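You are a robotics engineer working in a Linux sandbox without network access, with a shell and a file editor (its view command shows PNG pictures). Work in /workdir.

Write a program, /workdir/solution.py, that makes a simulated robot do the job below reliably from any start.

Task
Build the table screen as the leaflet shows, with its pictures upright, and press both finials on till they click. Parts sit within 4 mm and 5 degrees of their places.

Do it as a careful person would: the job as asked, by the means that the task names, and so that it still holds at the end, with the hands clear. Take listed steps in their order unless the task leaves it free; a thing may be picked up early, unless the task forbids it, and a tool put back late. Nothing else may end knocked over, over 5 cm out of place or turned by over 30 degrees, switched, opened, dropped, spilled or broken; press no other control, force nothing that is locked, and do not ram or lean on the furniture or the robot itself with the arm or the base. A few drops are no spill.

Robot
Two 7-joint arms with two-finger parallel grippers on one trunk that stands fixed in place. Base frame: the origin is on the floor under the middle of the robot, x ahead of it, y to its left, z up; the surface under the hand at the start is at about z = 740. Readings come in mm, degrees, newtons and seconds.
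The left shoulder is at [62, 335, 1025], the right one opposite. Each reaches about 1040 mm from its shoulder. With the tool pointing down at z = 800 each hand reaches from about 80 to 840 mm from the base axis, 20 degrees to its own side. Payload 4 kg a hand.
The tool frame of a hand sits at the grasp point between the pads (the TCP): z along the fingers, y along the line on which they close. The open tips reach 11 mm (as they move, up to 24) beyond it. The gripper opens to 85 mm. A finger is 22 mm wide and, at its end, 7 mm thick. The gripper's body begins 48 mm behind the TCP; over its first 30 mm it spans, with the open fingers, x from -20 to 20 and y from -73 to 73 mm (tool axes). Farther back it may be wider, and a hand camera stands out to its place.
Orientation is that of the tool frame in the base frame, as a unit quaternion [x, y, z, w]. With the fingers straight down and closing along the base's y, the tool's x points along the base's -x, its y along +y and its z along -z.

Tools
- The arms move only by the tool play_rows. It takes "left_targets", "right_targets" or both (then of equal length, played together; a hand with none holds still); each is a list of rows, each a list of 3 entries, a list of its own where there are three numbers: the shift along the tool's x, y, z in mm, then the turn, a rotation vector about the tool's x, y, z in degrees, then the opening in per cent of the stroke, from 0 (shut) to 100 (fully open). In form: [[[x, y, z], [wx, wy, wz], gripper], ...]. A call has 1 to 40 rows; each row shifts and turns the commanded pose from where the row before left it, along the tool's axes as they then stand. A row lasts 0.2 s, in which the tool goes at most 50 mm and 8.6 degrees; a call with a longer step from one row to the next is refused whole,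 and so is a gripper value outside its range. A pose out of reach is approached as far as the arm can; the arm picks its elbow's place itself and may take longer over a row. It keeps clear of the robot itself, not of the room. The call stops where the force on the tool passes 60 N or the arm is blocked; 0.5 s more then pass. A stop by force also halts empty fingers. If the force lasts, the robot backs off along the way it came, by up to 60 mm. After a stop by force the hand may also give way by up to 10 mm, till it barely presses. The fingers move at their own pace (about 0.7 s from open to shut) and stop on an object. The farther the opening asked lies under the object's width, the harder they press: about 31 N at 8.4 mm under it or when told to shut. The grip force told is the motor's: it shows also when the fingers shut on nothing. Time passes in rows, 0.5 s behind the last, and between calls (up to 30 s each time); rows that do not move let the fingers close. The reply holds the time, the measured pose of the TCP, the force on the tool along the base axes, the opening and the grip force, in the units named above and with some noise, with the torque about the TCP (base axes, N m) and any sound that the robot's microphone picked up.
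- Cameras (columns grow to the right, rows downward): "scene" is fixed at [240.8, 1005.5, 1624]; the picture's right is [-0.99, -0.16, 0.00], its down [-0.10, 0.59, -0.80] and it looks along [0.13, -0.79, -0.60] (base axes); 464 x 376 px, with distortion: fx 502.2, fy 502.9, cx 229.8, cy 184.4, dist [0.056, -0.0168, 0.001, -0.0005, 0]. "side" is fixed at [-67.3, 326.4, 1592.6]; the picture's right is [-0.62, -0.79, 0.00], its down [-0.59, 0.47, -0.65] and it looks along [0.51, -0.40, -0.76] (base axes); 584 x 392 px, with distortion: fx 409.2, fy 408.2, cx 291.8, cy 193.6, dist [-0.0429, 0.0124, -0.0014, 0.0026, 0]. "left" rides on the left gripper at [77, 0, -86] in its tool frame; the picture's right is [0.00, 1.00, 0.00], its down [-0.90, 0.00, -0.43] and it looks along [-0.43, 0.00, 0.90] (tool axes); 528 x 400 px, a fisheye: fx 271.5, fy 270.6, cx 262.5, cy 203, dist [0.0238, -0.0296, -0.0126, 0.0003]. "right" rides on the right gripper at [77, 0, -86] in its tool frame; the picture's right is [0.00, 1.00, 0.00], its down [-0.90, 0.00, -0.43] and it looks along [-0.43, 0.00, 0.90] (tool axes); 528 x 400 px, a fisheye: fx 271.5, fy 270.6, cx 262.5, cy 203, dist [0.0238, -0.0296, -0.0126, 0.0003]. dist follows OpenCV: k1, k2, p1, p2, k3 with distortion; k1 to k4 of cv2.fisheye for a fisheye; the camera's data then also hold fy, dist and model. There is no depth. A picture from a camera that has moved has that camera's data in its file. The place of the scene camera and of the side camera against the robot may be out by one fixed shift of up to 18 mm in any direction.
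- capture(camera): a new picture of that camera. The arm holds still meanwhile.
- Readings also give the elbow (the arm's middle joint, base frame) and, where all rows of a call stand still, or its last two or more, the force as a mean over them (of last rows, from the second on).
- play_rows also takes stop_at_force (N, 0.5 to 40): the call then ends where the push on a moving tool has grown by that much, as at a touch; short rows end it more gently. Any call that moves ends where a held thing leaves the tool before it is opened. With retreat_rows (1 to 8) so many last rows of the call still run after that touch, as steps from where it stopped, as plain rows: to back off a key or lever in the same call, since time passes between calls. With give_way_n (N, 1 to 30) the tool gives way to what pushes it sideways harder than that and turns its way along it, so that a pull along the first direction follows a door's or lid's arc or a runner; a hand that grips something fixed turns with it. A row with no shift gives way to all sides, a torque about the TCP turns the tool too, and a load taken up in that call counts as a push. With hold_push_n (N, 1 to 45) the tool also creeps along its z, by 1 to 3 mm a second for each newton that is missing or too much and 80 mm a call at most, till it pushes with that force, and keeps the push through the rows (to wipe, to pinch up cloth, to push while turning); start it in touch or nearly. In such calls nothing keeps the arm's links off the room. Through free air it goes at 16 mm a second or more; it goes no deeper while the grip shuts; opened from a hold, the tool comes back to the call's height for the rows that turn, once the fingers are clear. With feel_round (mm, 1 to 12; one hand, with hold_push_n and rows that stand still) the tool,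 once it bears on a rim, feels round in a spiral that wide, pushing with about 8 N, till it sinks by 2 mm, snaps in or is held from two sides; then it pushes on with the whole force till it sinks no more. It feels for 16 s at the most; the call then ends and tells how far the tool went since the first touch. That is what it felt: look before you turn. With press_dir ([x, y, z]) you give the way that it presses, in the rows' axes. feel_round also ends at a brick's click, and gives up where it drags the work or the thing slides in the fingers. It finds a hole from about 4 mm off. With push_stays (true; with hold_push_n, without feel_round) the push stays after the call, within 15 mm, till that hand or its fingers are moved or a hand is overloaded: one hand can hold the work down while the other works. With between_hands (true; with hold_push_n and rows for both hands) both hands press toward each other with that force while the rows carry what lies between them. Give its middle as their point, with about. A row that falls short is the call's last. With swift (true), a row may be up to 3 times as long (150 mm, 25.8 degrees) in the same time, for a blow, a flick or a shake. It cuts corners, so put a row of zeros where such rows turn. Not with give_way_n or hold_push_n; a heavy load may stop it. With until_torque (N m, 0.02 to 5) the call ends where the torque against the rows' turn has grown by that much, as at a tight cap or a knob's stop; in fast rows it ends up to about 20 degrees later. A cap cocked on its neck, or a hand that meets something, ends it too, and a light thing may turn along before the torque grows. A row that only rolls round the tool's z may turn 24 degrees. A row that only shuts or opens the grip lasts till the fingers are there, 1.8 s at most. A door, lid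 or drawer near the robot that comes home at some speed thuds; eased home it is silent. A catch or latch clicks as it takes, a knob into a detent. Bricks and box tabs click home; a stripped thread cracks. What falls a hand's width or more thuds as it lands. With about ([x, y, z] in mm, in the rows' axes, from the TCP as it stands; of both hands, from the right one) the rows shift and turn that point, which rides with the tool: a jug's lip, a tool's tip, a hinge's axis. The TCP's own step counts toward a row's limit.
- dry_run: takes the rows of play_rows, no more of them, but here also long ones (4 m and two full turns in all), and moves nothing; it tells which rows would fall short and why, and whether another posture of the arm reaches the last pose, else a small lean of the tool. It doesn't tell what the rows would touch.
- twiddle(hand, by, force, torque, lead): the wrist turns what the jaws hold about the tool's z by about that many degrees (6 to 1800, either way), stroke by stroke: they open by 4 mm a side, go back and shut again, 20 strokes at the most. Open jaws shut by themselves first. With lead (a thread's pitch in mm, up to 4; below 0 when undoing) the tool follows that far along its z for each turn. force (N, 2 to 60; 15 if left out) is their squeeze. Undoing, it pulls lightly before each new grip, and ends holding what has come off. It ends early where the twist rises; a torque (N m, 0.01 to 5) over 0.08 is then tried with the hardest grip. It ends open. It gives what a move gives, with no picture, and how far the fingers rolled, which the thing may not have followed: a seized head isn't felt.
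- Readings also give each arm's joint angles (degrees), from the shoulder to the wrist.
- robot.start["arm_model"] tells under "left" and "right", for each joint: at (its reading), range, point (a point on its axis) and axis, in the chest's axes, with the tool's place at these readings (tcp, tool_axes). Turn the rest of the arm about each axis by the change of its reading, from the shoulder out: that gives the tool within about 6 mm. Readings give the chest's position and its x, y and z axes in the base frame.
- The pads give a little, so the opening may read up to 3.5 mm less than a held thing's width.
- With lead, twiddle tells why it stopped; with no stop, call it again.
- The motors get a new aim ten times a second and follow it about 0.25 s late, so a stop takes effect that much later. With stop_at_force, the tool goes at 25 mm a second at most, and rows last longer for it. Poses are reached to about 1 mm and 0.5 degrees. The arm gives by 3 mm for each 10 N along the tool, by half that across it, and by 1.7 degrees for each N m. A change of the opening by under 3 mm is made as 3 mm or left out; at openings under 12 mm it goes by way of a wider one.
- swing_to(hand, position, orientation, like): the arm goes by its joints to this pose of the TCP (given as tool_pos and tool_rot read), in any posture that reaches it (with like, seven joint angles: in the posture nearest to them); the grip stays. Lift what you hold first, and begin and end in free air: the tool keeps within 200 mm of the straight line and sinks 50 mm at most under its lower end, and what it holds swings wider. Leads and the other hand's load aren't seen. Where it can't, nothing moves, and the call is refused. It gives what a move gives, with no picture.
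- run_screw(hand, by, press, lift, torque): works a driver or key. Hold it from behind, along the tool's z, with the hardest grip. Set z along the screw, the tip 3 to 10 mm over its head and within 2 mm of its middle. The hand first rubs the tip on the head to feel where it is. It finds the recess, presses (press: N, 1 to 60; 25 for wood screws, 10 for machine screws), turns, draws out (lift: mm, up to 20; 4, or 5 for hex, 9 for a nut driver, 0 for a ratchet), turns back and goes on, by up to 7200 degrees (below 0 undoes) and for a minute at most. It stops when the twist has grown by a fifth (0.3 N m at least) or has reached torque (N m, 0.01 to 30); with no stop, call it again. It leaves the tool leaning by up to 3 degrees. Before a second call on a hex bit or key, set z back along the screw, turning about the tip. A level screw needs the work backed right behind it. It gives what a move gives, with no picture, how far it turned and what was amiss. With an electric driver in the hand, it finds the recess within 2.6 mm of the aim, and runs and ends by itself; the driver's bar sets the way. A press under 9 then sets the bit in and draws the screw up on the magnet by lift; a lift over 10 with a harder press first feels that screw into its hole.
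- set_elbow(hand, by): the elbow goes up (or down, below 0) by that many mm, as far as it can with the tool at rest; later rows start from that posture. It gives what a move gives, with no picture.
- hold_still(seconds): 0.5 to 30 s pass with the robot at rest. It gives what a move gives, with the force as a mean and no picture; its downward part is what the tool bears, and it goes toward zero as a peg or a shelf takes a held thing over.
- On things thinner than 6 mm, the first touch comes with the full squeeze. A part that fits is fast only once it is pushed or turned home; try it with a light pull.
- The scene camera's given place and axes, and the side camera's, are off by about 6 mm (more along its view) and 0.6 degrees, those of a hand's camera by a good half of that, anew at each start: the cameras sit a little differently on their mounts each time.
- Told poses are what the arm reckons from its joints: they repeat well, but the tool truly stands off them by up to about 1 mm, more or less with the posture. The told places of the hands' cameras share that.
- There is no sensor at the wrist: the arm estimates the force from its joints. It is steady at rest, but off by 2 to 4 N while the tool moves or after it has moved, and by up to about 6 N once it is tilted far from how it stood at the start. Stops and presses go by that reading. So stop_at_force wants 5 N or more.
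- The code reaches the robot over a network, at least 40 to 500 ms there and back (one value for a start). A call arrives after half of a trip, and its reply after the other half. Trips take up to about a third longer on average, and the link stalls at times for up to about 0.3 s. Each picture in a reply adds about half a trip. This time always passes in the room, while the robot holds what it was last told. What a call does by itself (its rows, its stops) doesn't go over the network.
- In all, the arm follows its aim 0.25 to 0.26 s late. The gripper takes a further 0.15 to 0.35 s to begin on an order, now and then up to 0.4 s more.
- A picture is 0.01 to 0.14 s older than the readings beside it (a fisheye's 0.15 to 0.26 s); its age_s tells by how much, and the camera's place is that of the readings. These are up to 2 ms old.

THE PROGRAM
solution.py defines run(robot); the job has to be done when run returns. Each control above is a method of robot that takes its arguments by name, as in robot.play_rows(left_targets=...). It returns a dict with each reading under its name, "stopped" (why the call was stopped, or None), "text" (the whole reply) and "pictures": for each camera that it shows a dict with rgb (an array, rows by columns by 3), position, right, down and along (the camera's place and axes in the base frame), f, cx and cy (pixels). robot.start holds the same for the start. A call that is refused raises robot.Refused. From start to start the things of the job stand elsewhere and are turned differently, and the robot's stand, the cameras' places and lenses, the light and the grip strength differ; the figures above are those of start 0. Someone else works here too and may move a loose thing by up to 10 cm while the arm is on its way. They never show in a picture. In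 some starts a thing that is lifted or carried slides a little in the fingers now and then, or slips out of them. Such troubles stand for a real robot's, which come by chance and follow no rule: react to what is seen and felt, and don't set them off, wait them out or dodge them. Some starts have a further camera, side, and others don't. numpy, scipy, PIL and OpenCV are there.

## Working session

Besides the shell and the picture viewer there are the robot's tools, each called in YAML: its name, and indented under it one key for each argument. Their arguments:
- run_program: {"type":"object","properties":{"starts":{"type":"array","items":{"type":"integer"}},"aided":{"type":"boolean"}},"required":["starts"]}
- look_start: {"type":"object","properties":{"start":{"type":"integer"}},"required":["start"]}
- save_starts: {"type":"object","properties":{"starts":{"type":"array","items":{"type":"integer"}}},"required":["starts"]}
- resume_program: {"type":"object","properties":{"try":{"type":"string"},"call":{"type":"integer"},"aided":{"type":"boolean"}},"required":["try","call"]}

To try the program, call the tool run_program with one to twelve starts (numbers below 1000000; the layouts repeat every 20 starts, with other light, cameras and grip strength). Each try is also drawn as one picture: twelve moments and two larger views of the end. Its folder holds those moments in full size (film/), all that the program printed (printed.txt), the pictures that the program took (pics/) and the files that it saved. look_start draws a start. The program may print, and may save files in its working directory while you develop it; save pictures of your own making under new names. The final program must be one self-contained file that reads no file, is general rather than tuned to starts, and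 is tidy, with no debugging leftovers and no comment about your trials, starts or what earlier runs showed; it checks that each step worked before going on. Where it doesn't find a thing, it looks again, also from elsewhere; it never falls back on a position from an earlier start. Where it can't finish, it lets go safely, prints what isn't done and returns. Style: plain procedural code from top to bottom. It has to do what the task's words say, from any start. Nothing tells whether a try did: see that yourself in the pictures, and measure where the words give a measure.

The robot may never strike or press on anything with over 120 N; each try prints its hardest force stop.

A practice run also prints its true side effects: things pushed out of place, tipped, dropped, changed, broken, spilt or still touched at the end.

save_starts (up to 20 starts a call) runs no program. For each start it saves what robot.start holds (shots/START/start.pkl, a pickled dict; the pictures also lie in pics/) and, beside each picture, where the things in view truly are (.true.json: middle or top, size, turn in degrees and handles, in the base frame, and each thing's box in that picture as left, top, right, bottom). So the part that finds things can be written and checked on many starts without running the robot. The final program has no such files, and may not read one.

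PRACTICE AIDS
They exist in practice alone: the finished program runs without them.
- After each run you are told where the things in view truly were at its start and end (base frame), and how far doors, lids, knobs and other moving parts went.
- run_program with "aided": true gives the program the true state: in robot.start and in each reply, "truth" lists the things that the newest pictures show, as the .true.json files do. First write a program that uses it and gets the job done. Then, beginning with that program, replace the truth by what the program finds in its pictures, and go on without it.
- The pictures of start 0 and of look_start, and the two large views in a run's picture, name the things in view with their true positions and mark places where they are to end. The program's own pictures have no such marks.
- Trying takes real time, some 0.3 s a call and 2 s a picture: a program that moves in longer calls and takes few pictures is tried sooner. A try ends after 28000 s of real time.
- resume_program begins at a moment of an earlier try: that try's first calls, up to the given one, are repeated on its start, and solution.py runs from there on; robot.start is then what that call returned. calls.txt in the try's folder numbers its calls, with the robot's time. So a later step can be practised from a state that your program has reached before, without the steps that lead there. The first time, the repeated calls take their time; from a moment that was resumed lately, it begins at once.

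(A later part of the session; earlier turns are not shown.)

```bash
cd /workdir; python3 - <<'EOF'
exec(open('/workdir/tools/ed.py').read())
sub(E,'''def pinch_at(item''','''def scoops(item):
    """Holds for a panel that lies flat. The hand enters at a slant, with one fingertip just under an edge."""
    form, found = item["shape"], []
    if "panel" not in item["kind"] or abs(item["pose"][2, 1]) < 0.9:
        return found
    up, opening = np.sign(item["pose"][2, 1]) * Y, 22
    for inward, aside, slant, bite, side in product((X, -X, Z, -Z), (0, 20, -20), (35, 40, 45), (12, 9, 7, 5), SIDES):
        across = np.cross(up, inward)
        rim = form["middle"] - form["half"] * (inward + up) + aside * across
        along, closing = carry(turn(*slant * across), np.array([inward, up]))
        found.append({
            "cost": 60 + abs(aside) / 5 + slant / 5 - 4 * bite, "width": 6, "rough": False,
            "pose": frame(rim + 3 * up + inward * (bite - tip_reach(6)), inward, side * up),
            "entry": frame(rim + (opening / 2 - 1.4) * closing + along * (bite - tip_reach(opening)), along, side * closing)})
    return sorted(found, key=lambda grasp: grasp["cost"])


def pinch_at(item''')
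sub(E,'''    return {"cost": cost, "pose": inverse(item["pose"]) @ pose, "width": width, "rough": True}''','''    pose = inverse(item["pose"]) @ pose
    return {"cost": cost, "pose": pose, "entry": pose, "width": width, "rough": True}''')
sub(E,'''    pose = item["pose"] @ grasp["pose"]
    closing = pose[:3, 1]''','''    pose = item["pose"] @ grasp.get("entry", grasp["pose"])
    closing = pose[:3, 1]''')
sub(E,'''    if grasp["rough"] or tilt > 24''','''    if "entry" in grasp or tilt > 24''')
sub(E,'''            close_on(robot, hand, item, grasp, pose)
            if move(robot, hand, shift(z=55) @ pose, 5, stop_at_force=20)["stopped"]:
''','''            sag = lowest_point(item) - lowest_point(dict(item, pose=pose @ inverse(grasp["pose"])))
            close_on(robot, hand, item, grasp, pose)
            if move(robot, hand, shift(z=55 + max(0, sag)) @ pose, 5, stop_at_force=20)["stopped"]:
''')
sub(A,'''def among(''','''def lowest_point(item):
    return carry(item["pose"], item["shape"]["corners"])[:, 2].min()


def among(''')
sub(F,'''    for cost, hand, grasp in ways_to_take(item, grasps(item["kind"])):''','''    for cost, hand, grasp in ways_to_take(item, grasps(item["kind"]) + scoops(item)):''')
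sub(F,'''    choices = open_grasps(item, grasps(item["kind"]))''','''    choices = open_grasps(item, grasps(item["kind"]) + scoops(item))''')
EOF
cat > /tmp/q5.py <<'E'
import sys; sys.path.insert(0,'/workdir/tools')
from dbg import *
m=module(); R=Run(m,'029_start170'); sn=[s for s in R.S if s[0]=='survey' and s[1]>390][0]; R.restore(sn)
it=m.of_kind('plum panel')[0]; t=time.time()
for h,g,o in m.open_grasps(it,m.scoops(it))[:10]:
    p=m.grasp_pose(it,g); print(h,g['cost'],o,p[:3,3],p[:3,2],m.clearance(m.hand_at(p,o),[it]),m.clearance(m.hand_at(p,o),m.things_about(it)),m.gap(it['pose']@g['pose'],p))
print(time.time()-t)
h,g,o=m.choose_grasp(it,m.SEATS[8][1]); print(h,g,o,time.time()-t)
E
python3 /tmp/q5.py; cat tools/resume.py
```

```text
left 49.0 22 [506.06 224.49 781.75] [-0.32  0.64 -0.7 ] 1.4353553390784004 2.467250286134133 (np.float64(21.534341229774355), np.float64(45.0))
left 49.0 22 [506.06 224.49 781.75] [-0.32  0.64 -0.7 ] 1.4353553390784004 2.467250286134133 (np.float64(21.534341229774355), np.float64(45.0))
right 48.0 22 [506.84 222.93 781.06] [-0.35  0.69 -0.63] 1.4383022221750537 1.5366433892622258 (np.float64(19.985272907176086), np.float64(40.00000000000001))
right 49.0 22 [506.06 224.49 781.75] [-0.32  0.64 -0.7 ] 1.4353553390784004 2.467250286134133 (np.float64(21.534341229774355), np.float64(45.0))
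left 48.0 22 [506.84 222.93 781.06] [-0.35  0.69 -0.63] 1.4383022221750537 1.5366433892622258 (np.float64(19.985272907176086), np.float64(40.00000000000001))
right 49.0 22 [506.06 224.49 781.75] [-0.32  0.64 -0.7 ] 1.4353553390784004 2.467250286134133 (np.float64(21.534341229774355), np.float64(45.0))
left 53.0 22 [488.22 215.45 781.79] [-0.32  0.64 -0.7 ] 1.435355339078436 2.508558157052308 (np.float64(21.534341229774338), np.float64(45.0))
left 53.0 22 [488.22 215.45 781.79] [-0.32  0.64 -0.7 ] 1.435355339078436 2.508558157052308 (np.float64(21.534341229774338), np.float64(45.0))
right 52.0 22 [489.  213.9 781.1] [-0.35  0.69 -0.63] 1.4383022221750696 1.5779512601803987 (np.float64(19.985272907175993), np.float64(40.00000000000001))
right 52.0 22 [489.  213.9 781.1] [-0.35  0.69 -0.63] 1.4383022221750696 1.5779512601803987 (np.float64(19.985272907175993), np.float64(40.00000000000001))
2.171684741973877
left {'cost': 49.0, 'width': 6, 'rough': False, 'pose': array([[ 0.  ,  0.  , -1.  , 95.51],
       [ 0.  ,  1.  , -0.  , -0.05],
       [ 1.  ,  0.  , -0.  , 52.  ],
       [ 0.  ,  0.  ,  0.  ,  1.  ]]), 'entry': array([[ 0.  , -0.71, -0.71, 82.81],
       [ 0.  ,  0.71, -0.71, 17.34],
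       [ 1.  ,  0.  ,  0.  , 52.  ],
       [ 0.  ,  0.  ,  0.  ,  1.  ]])} 22 8.17653751373291
"""resume.py RUN CALL [extra.py]: solution.py that restores the last snapshot at or before CALL"""
import sys,pickle,base64,subprocess
S=pickle.load(open('runs/'+sys.argv[1]+'/snaps.pkl','rb'))
c=int(sys.argv[2]); s=[x for x in S if x[1]<=c][-1]
print('snapshot',s[0],s[1],[a if not hasattr(a,'shape') else 'arr' for a in s[2] if not isinstance(a,(list,dict))])
st=s[3]
txt=(open(sys.argv[3]).read() if len(sys.argv)>3 else '')+"\n_RESUME=%r\n"%base64.b64encode(pickle.dumps(st)).decode()
open('/tmp/extra.py','w').write(txt)
subprocess.run(['tools/build.sh','/tmp/extra.py'])
```

```bash
cd /workdir; cat > /tmp/exp1.py <<'E'

def experiment(robot):
    seat = SEATS[8][1]; g = np.random.default_rng(1)
    for trial in range(4):
        try:
            item = of_kind("plum panel")[0]
            hand, grasp = pick_up(robot, item, lambda: choose_grasp(item, seat))
            print('picked', hand, grasp['cost'], arms[hand]['width'], end=' ')
            v = look(robot, hand); print(_err(item))
            if not way_to_seat(hand, item, seat, grasp):
                print('hand over', hand_over(robot, hand, item, seat)); hand = holder(); v = look(robot, hand); print(_err(item))
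            if trial == 3: fit_part(robot, 'plum panel', seat); print('seated'); return
            board = of_kind("panel board")[0]["pose"]
            for flip in (0, 180):
                target = board @ shift(g.uniform(80, 100), g.uniform(-20, 20), 27) @ turn(z=g.uniform(-15, 15)) @ turn(y=-28) @ turn(z=90 + flip)
                pose = target @ inverse(arms[hand]['grip'])
                if reachable(hand, [shift(z=50) @ pose, pose], things_about(item)): break
            reach(robot, hand, shift(z=50) @ pose, [pose]); go(robot, hand, pose, 5); let_go(robot, hand, 40)
            item['pose'] = target @ turn(x=62 if flip else -62)
        except Trouble as e:
            print('TROUBLE', e)
            if holder(): return
            survey(robot)
E
python3 tools/resume.py 029_start170 386 /tmp/exp1.py; grep -n "^38[4-8] " runs/029_start170/calls.txt | cut -c1-100
```

```text
2169 solution.py
snapshot look_around 386 [('item', 17)]
384:384 819.5 s swing_to
385:385 820.8 s hold_still
386:386 821.1 s capture
387:387 858.8 s swing_to
388:388 860.1 s hold_still
```

resume_program:
  try: "029_start170"
  call: 386
  aided: true

```text
start 170: the program ran to its end; ended at 1295 s after 190 calls; force stops 0; side effects: none; picture: runs/030_start170/film.png
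truly, at the start (base frame, mm): screen base middle [443.0, -91.0, 756.0], turned -101.0 degrees; carved brace middle [399.0, -255.0, 789.0], turned -85.0 degrees; carved brace middle [404.0, -317.0, 789.0], turned -85.0 degrees; carved brace middle [409.0, -379.0, 789.0], turned -85.0 degrees; carved brace middle [414.0, -440.0, 789.0], turned -85.0 degrees; grooved post middle [491.0, -291.0, 851.0], turned -175.0 degrees; grooved post middle [499.0, -390.0, 851.0], turned -175.0 degrees; narrow panel middle [454.0, 305.0, 769.0], turned -69.0 degrees; middle rail middle [370.0, 361.0, 756.0], turned 138.0 degrees; plum blossom panel middle [520.0, 330.0, 801.0], turned -69.0 degrees; top rail middle [337.0, 261.0, 767.0], turned -69.0 degrees; brass finial middle [454.0, -408.0, 758.0], turned -15.0 degrees; brass finial middle [504.0, -445.0, 758.0], turned -148.0 degrees; post board middle [425.0, -346.0, 755.0], turned -85.0 degrees; panel board middle [431.0, 296.0, 751.0], turned -69.0 degrees; screen leaflet middle [723.0, -55.0, 873.0], turned -84.0 degrees
truly, at the end (base frame, mm): screen base middle [443.0, -91.0, 756.0], turned -101.0 degrees; carved brace middle [460.0, -176.0, 798.0], turned -101.0 degrees; carved brace middle [395.0, -163.0, 798.0], turned 79.0 degrees; carved brace middle [491.0, -19.0, 798.0], turned -101.0 degrees; carved brace middle [426.0, -6.0, 798.0], turned 79.0 degrees; grooved post middle [428.0, -170.0, 854.0], turned 79.0 degrees; grooved post middle [458.0, -13.0, 854.0], turned -101.0 degrees; narrow panel middle [442.0, -91.0, 793.0], turned -101.0 degrees; middle rail middle [443.0, -90.0, 820.0], turned -101.0 degrees; plum blossom panel middle [444.0, -91.0, 879.0], turned 79.0 degrees; top rail middle [337.0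, 261.0, 767.0], turned -69.0 degrees; brass finial middle [455.0, -404.0, 758.0], turned 81.0 degrees; brass finial middle [502.0, -442.0, 758.0], turned 116.0 degrees; screen leaflet middle [723.0, -55.0, 873.0], turned -84.0 degrees; post board middle [425.0, -346.0, 755.0], turned -85.0 degrees; panel board middle [431.0, 296.0, 751.0], turned -69.0 degrees
picked left 49.0 5.6 E[ 0.8  2.  -2. ] y-0.6 t90.2/90
hand over True
E[-0.1  0.4 -3. ] y0.0 t44.2/45
TROUBLE the plum panel is no longer where it was
picked left 2.0 5.6 E[-1.3  2.3 -0.1] y0.3 t32.1/32
picked left 19.0 5.6 E[ 5.5 10.  -5.6] y-7.9 t136.0/137
hand over True
E[0.2 0.4 0.4] y3.1 t92.0/93
seated
real 450 cpu 52 sim 1294.1
```

```bash
cd /workdir; awk 'length>120 {print FILENAME": "FNR": "length}' src/*.py; wc -l src/*.py; cat tools/n.sh; cat tools/build.sh; ls runs | tail -20
```

```text
src/e_grasping.py: 66: 126
   298 src/a_shapes.py
   171 src/b_vision.py
   417 src/c_motion.py
   404 src/d_finding.py
   331 src/e_grasping.py
   439 src/f_building.py
  2060 total
#!/bin/bash
# n.sh RUN from to [width]
sed -n "$2,$3p" /workdir/runs/$1/notes.txt | sed -E 's/\["stopped in row[^]]*\]//; s/: the force on the tool changed.*got//' | cut -c1-${4:-210}
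#!/bin/bash
# usage: build.sh [extra.py]  -> solution.py with recorder
cd /workdir; cat src/[a-z]_*.py $1 tools/rec.py > solution.py; python3 -m py_compile solution.py && wc -l solution.py
027_start146
027_start147
027_start148
027_start149
027_start150
027_start151
028_start160
029_start161
029_start162
029_start163
029_start164
029_start165
029_start166
029_start167
029_start168
029_start169
029_start170
029_start171
029_start172
030_start170
```

```bash
cd /workdir; cat src/e_grasping.py
```

```text
# ---------------------------------------------------------------- taking hold

X, Y, Z = np.eye(3)
LEANS = (0, 8, -8, 16, -16, 30, -30)
WIDE_LEANS = (0, 15, -15, 30, -30)
STEEP_LEANS = (0, 25, -25, 50, -50, 75, -75)
# Places to hold each part: a point in it, the line on which the fingers close, the ways they may come from,
# the width there, how far the fingertips pass the point, and how the hand may lean about the closing line.
HOLDS = {
    "brace": [((-6, 0, 36), Y, [-Z], 10, (12,), LEANS + (60, -60, 90)), ((4.5, 0, 8), X, [Y, -Y], 45, (3,), (0,)),
              ((4, 0, 6), Y, [X, -X], 10, (4,), WIDE_LEANS)],
    "post": [((0, 0, 146), line, [-Z], 20, (14,), LEANS) for line in (X, Y)]
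    + [((0, 0, z), line, [way, -way], 20, (7, 4), WIDE_LEANS) for z in (100, 60) for line, way in ((X, Y), (Y, X))],
    "narrow panel": [((0, 0, 30), Y, [-Z], 6, (6, 1), LEANS)]
    + [((45 * s, 0, 20), Z, [Y, -Y], 40, (1.5,), (0,)) for s in SIDES]
    + [((68 * s, 0, 20), Y, [-s * X], 6, (8,), STEEP_LEANS) for s in SIDES],
    "middle rail": [((x, 0, 7), Y, [-Z, Z], 16.5, (4.5, 2.5), LEANS) for x in (0, 15, -15, 35, -35, 55, -55)]
    + [((x, 0, 7), Z, [Y, -Y], 14, (6,), (0,)) for x in (48, -48)],
    "plum panel": [((x, 0, 90), Y, [-Z], 6, (14,), LEANS) for x in (0, 45, -45)]
    + [((68 * s, 0, z), Y, [-s * X], 6, (10, 5), STEEP_LEANS) for z in (52, 12, 92) for s in SIDES]
    + [((0, 0, 52 + 44 * s), Y, [-s * Z], 6, (10, 5), STEEP_LEANS[:3]) for s in SIDES],
    "top rail": [((x, 0, 6), Y, [-Z], 22, (3.5, 1.5), LEANS) for x in (0, 25, -25, 55, -55)]
    + [((x, 0, 6), Z, [Y, -Y], 12, (7, 3), WIDE_LEANS[:3]) for x in (64, -64, 85, -85)],
    "finial": [((0, 0, z), Y, [X], 18, (7, 5), WIDE_LEANS) for z in (18, 15.5)]
    + [((0, 0, 12), Y, [-Z], 18, (9,), (0,))],
}
STAND_OFF = 65.0
FAR_OFF = 104.0
failed_holds = []
failed_seatings = {hand: [] for hand in HANDS}


def count_near(pose, poses):
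    return sum(np.all(np.array(gap(pose, one)) < (3, 10)) for one in poses)


@lru_cache(maxsize=None)
def grasps(kind):
    """All the ways to hold a part, the best first: the tool's pose in the part, and the width held."""
    found = []
    for rank, (point, closing, ways, width, bites, leans) in enumerate(HOLDS[kind]):
        for way, lean, bite, side in product(ways, leans, bites, SIDES):
            along = carry(turn(*closing * lean), way)
            pose = frame(point + along * (bite - tip_reach(width)), along, side * closing)
            if clearance(hand_at(pose, width + 12), [thing(kind, np.eye(4))]) > 2:
                cost = 3 * rank + (leans.index(lean) + 1) // 2 + bites.index(bite) + 0.5 * (pose[2, 0] < -0.5)
                found.append({"cost": cost, "pose": pose, "width": width, "point": np.array(point), "rough": False})
    return sorted(found, key=lambda grasp: grasp["cost"])


def scoops(item):
    """Holds for a panel that lies flat. The hand enters at a slant, with one fingertip just under an edge."""
    form, found = item["shape"], []
    if "panel" not in item["kind"] or abs(item["pose"][2, 1]) < 0.9:
        return found
    up, opening = np.sign(item["pose"][2, 1]) * Y, 22
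    for inward, aside, slant, bite, side in product((X, -X, Z, -Z), (0, 20, -20), (35, 40, 45), (12, 9, 7, 5), SIDES):
        across = np.cross(up, inward)
        rim = form["middle"] - form["half"] * (inward + up) + aside * across
        along, closing = carry(turn(*slant * across), np.array([inward, up]))
        found.append({
            "cost": 60 + abs(aside) / 5 + slant / 5 - 4 * bite, "width": 6, "rough": False,
            "pose": frame(rim + 3 * up + inward * (bite - tip_reach(6)), inward, side * up),
            "entry": frame(rim + (opening / 2 - 1.4) * closing + along * (bite - tip_reach(opening)), along, side * closing)})
    return sorted(found, key=lambda grasp: grasp["cost"])


def pinch_at(item, spot, others):
    """A rough hold, drawn by chance, in which the fingertips just pass a spot on a part; None if it is no good."""
    (yaw, aside, bite), (lean, roll) = chance.uniform((0, -9, 2), (360, 9, 9)), chance.normal(size=2) * (20, 14)
    tips = tool_at(*spot, yaw, lean) @ turn(x=roll) @ shift(aside, 0, bite)
    points = carry(inverse(tips) @ item["pose"], item["shape"]["points"])
    points = points[(abs(points[:, 0]) < 11) & (points[:, 2] < 0)]
    low, high = points[:, 1].min(), points[:, 1].max()
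    points = points[(abs(points[:, 0]) < 9) & (points[:, 2] < -2)]
    first, second = points[points[:, 1] < low + 0.7], points[points[:, 1] > high - 0.7]
    skew, width = np.linalg.norm(unit(second - first[:, None])[..., ::2], axis=-1).min(initial=1), high - low
    if not 5 < width < 78 or skew > 0.6:
        return None
    pose = tips @ shift(0, (low + high) / 2, -tip_reach(width))
    room = clearance(hand_at(pose, width + 6), others)
    if room < 1.2 or clearance(hand_at(pose, width + 6), [item]) < 2:
        return None
    depth = min(6, -first[:, 2].min(), -second[:, 2].min())
    lever = np.linalg.norm(carry(inverse(tips), middle_of(item))[::2])
    cost = 20 * skew + lever / 8 + abs(lean) / 10 + abs(roll) / 5 - 1.5 * depth - 2 * min(room, 4)
    pose = inverse(item["pose"]) @ pose
    return {"cost": cost, "pose": pose, "entry": pose, "width": width, "rough": True}


def pinches(item):
    """Rough holds, the best first. They only serve to lift a part out of a tight spot."""
    points, others = carry(item["pose"], item["shape"]["points"]), things_about(item)
    spots = chance.choice(points[points[:, 2] > points[:, 2].min() + 3], 80000)
    found = islice(filter(None, (pinch_at(item, spot, others) for spot in spots)), 150)
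    return sorted(found, key=lambda grasp: grasp["cost"])


def present_grasp(hand):
    return {"pose": inverse(arms[hand]["grip"]), "width": arms[hand]["width"], "rough": False}


def grasp_pose(item, grasp):
    """The tool's pose for a grasp of a part as it lies. Where the part lies nearly level, or the hand would have to
    come in too flat, the closing line is turned towards the level, and the part follows as the fingers shut."""
    pose = item["pose"] @ grasp.get("entry", grasp["pose"])
    closing = pose[:3, 1]
    tilt = np.degrees(np.arcsin(min(1.0, abs(closing[2]))))
    if "entry" in grasp or tilt > 24 and pose[2, 2] < -0.55:
        return pose
    point = carry(item["pose"], grasp["point"])
    axis = unit(np.cross(closing, closing * [1, 1, 0]) if tilt < 24 else np.cross(pose[:3, 2], -UP))
    return shift(*point) @ turn(*min(tilt, 33) * axis) @ shift(*-point) @ pose


def way_in(pose):
    return [pose @ shift(z=-back) for back in (0, 12, 25, 45, STAND_OFF)]


def open_above(pose, width, others):
    """Whether the hand can come straight down to a pose."""
    return all(clearance(hand_at(shift(z=up) @ pose, width), others) > 4.5 for up in range(0, 240, 30))


def room_to_take(hand, item, grasp):
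    """The opening with which the hand can get at a part in this way and how awkward that is, or None."""
    pose, others = grasp_pose(item, grasp), things_about(item)
    if pose[2, 2] > -0.5 or clearance(hand_at(pose, grasp["width"]), others) < 0.8:
        return None
    failures = sum(count_near(pose @ same, failed_holds) for same in HALF_TURNS)
    for spare in (16, 10, 6):
        opening, above = min(85.0, grasp["width"] + spare), [way_in(pose)[-1], shift(z=55) @ pose]
        if all(clearance(hand_at(one, opening), others + [item]) > 1.2 for one in way_in(pose)):
            effort = strain(hand, [above[0], pose, above[1]], others) + (16 - spare) / 4 + 6 * failures
            free = effort < np.inf and all(open_above(one, opening, others) for one in above)
            return (opening, effort) if free else None
    return None


def hands_for(item):
    return HANDS if middle_of(item)[1] > 0 else HANDS[::-1]


def around(item, margin):
    return [(value - margin, value + margin) for value in middle_of(item)[:2]]


def find_again(item, find):
    """Puts a loose part where find() has it. Tells how far it is from where it was supposed to be; infinite if lost."""
    supposed = item["pose"]
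    scene[:] = things_about(item)
    found = find()
    scene.append(item)
    if not found:
        return np.inf, np.inf
    item["pose"] = found["pose"] if item["kind"] == "finial" else likest(found, supposed)
    return gap(*(pose @ shift(*item["shape"]["middle"]) for pose in (supposed, item["pose"])))


def look_closely(robot, hand, item):
    views = look(robot, hand)
    return find_again(item, lambda: best_match(item["kind"], views, [item["pose"]]))


def mark_shows(item, views):
    """From -1 to 1, how clearly the pictures show a part's mark where it should be."""
    if item["kind"] not in MARKS:
        return 0.0
    spots, steps, weights = MARKS[item["kind"]]
    points, votes = carry(item["pose"], np.array(spots)[:, None] + [(0, 0, 0), *steps]), []
    for view in views:
        eye, pixels = view["pose"][:3, 3], project(view, points)
        rays, level = points[:, 0] - eye, sample(view["looks"], pixels) @ weights
        seen = in_picture(view, pixels).all(1) & (np.linalg.norm(pixels[:, 1] - pixels[:, 0], axis=1) > 2)
        seen &= cast(eye, unit(rays), scene + [item, view["gripper"]])[0] > np.linalg.norm(rays, axis=1) - 8
        votes += list(np.clip(level[:, 1:].mean(1) - level[:, 0] - 0.8, -1, 1)[seen])
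    return sum(votes) / (len(votes) + 10)


def tell_apart(item, views):
    """The best fit of a part near where it was, with all the ways round tried that look nearly the same."""
    kind, middle = item["kind"], shift(*item["shape"]["middle"])
    found = find_loose(kind, views, [item["pose"]], around(item, 130))
    fits = [best_match(kind, views, [found["pose"] @ middle @ other @ inverse(middle)])
            for other in NEARLY_ALIKE.get(kind, [turn()]) if found]
    return max(filter(None, fits), default=None,
               key=lambda one: one["share"] + 0.1 * mark_shows(one, views) + 0.05 * one["pose"][2, 2])


def viewpoints(item):
    """Hands with three poses each from which they see a loose part close below them, best along its length."""
    middle, others, form = middle_of(item), things_about(item), item["shape"]
    lengthwise = heading(item["pose"][:3, form["half"].argmax()])
    heights = [height for height in (75, 120, 190, 280) if height > form["radius"]]
    for height, hand, yaw in product(heights, hands_for(item), (0, 180, 45, -135, -45, 135, 90, -90)):
        above = tool_at(*middle + height * UP, lengthwise + yaw)
        poses = [above] + [above @ shift(-50, side * (40 + 0.4 * height)) for side in SIDES]
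        eyes = [(pose @ inverse(arms[hand]["fingers"]))[:3, 3] for pose in poses]
        sights = (cast(eye, unit(middle - eye)[None], others)[0][0] - np.linalg.norm(middle - eye) for eye in eyes)
        if (clearance_along(hand, poses + line(*poses[1:], 3), scene) > 20 and strain(hand, poses, others) < 4
                and min(sights) > -10):
            yield hand, poses


def look_around(robot, item):
    """Finds a loose part anew from three sides, with no trust in how it was thought to lie."""
    hand, poses = next(viewpoints(item), (None, None))
    if hand is None:
        return
    reach(robot, hand, poses[0], poses[1:])
    views = []
    for pose in poses:
        go(robot, hand, pose)
        views += look(robot, hand)
    if find_again(item, lambda: tell_apart(item, views))[0] == np.inf:
        raise Trouble(f"the {item['kind']} is no longer where it was")


def stop_pressing(robot, hand):
    if arms[hand]["lag"] > 2:
        move(robot, hand, where(hand), 4)


def let_go(robot, hand, opening=None, rise=0):
    """Opens a little, rises if asked to, and draws back along the fingers."""
    arm = arms[hand]
    arm["held"] = None
    stop_pressing(robot, hand)
    set_opening(robot, hand, opening or min(85.0, arm["width"] + 12))
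    go(robot, hand, shift(z=rise) @ aimed(hand), 4)
    move(robot, hand, aimed(hand) @ shift(z=-STAND_OFF), 8, stop_at_force=10)


def close_on(robot, hand, item, grasp, pose):
    """Goes in, shuts the fingers and checks the width that they hold."""
    arm, opening = arms[hand], arms[hand]["opening"]
    widest = grasp["width"] + 2.5 + 0.3 * gap(item["pose"] @ grasp["pose"], pose)[1]
    try:
        go(robot, hand, pose @ shift(z=-20), 8, stop_at_force=10)
        go(robot, hand, pose, 3, stop_at_force=8)
        set_opening(robot, hand, 0)
        if not (4 if grasp["rough"] else grasp["width"] - 3.5) < arm["width"] < widest:
            raise Trouble(f"the {hand} hand holds {arm['width']:.0f} mm, which is not the {item['kind']}")
    except Trouble:
        failed_holds.append(pose)
        let_go(robot, hand, opening)
        raise
    arm["held"], arm["grip"], arm["first grip"] = item, inverse(grasp["pose"]), inverse(grasp["pose"])


def in_rack(item):
    return any(kind == item["kind"] and gap(item["pose"], board["pose"] @ slot)[0] < 10 and item["pose"][2, 2] > 0.99
               for board in scene for kind, slot in RACKS.get(board["kind"], ()))


def pick_up(robot, item, choose):
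    """Takes a part with the hand and the grasp that choose() gives, chosen anew if it lies otherwise than thought.

    Two looks from three sides that agree count for more than the last one over the fingertips."""
    kind, unsure, sightings = item["kind"], not in_rack(item), []
    for _ in range(5):
        if unsure:
            look_around(robot, item)
            sightings.append(item["pose"])
        hand, grasp, opening = choose()
        pose = grasp_pose(item, grasp)
        set_opening(robot, hand, opening)
        failed_holds.append(pose)
        reach(robot, hand, way_in(pose)[-1], [pose, shift(z=55) @ pose])
        failed_holds.pop()
        racked = in_rack(item)
        distance, angle = look_closely(robot, hand, item)
        unsure = distance > 8 or angle > 15
        if unsure and racked:
            raise Trouble(f"the {kind} is no longer where it was")
        if unsure and sightings and count_near(sightings[-1], sightings) > 1:
            item["pose"], unsure = sightings[-1], False
        room = not unsure and room_to_take(hand, item, grasp)
        if room:
            pose = grasp_pose(item, grasp)
            if room[0] < opening:
                set_opening(robot, hand, room[0])
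            go(robot, hand, pose @ shift(z=10 - STAND_OFF), 10)
            sag = lowest_point(item) - lowest_point(dict(item, pose=pose @ inverse(grasp["pose"])))
            close_on(robot, hand, item, grasp, pose)
            if move(robot, hand, shift(z=55 + max(0, sag)) @ pose, 5, stop_at_force=20)["stopped"]:
                move(robot, hand, pose, 2, stop_at_force=6)
                let_go(robot, hand, opening)
                raise Trouble(f"the {kind} did not come up with the hand")
            return hand, grasp
    raise Trouble(f"the {kind} could not be made out")


def places_to_lay(hand):
    """Poses, the nearest first, in which the hand rests its part on a level spot with room around.
    The hand keeps its slant if it points down well enough, so that the part lies as it lay before."""
    arm, others, now = arms[hand], things_about(arms[hand]["held"]), where(hand)
    attitude = shift(*-now[:3, 3]) @ now if now[2, 2] < -0.7 else tool_at(0, 0, 0, heading(-now[:3, 0]))
    part = carry(attitude @ arm["grip"], arm["held"]["shape"]["points"][::4])
    fingers = carry(attitude, np.vstack([hand_shape(round(arm["width"] + more))["corners"] for more in (0, 12)]))
    height = max(0.3 - part[:, 2].min(), 1 - fingers[:, 2].min())
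    spots = grid(np.arange(400, 660, 40), np.arange(-480, 500, 40), TABLE).reshape(-1, 3)
    for spot, yaw in product(spots[np.argsort(np.linalg.norm(spots - now[:3, 3], axis=1))], (0, 90, 180, -90)):
        place, eye = shift(*spot) @ turn(z=yaw), spot + 1e5 * UP
        ground = carry(place, part * [1, 1, 0])[:, None] + grid((-30, 0, 30), (-30, 0, 30), 0).reshape(-1, 3)
        levels = eye[2] - TABLE - cast(eye, unit(ground.reshape(-1, 3) - eye), others)[0]
        pose = place @ shift(z=levels.max() + height) @ attitude
        if (np.ptp(levels) < 1 and levels.max() < BOARD + 1
                and clearance(hand_at(pose, arm["width"] + 12), others) > 0.5
                and open_above(shift(z=15) @ pose, arm["width"] + 12, others)
                and reachable(hand, way_in(pose)[::-4], others)):
            yield pose


def lay_down(robot, hand, suits):
    """Lays the held part down, if possible at a place that suits."""
    item, grip = arms[hand]["held"], arms[hand]["grip"]
    held_at = item["pose"]
    places = list(islice(places_to_lay(hand), 40))
    if not places:
        raise Trouble(f"there is no room to lay the {item['kind']} down")
    for pose in places + places[:1]:
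        item["pose"] = pose @ grip
        if suits():
            break
    item["pose"] = held_at
    reach(robot, hand, shift(z=45) @ pose, [pose])
    move(robot, hand, pose, 3, stop_at_force=8)
    let_go(robot, hand)
```

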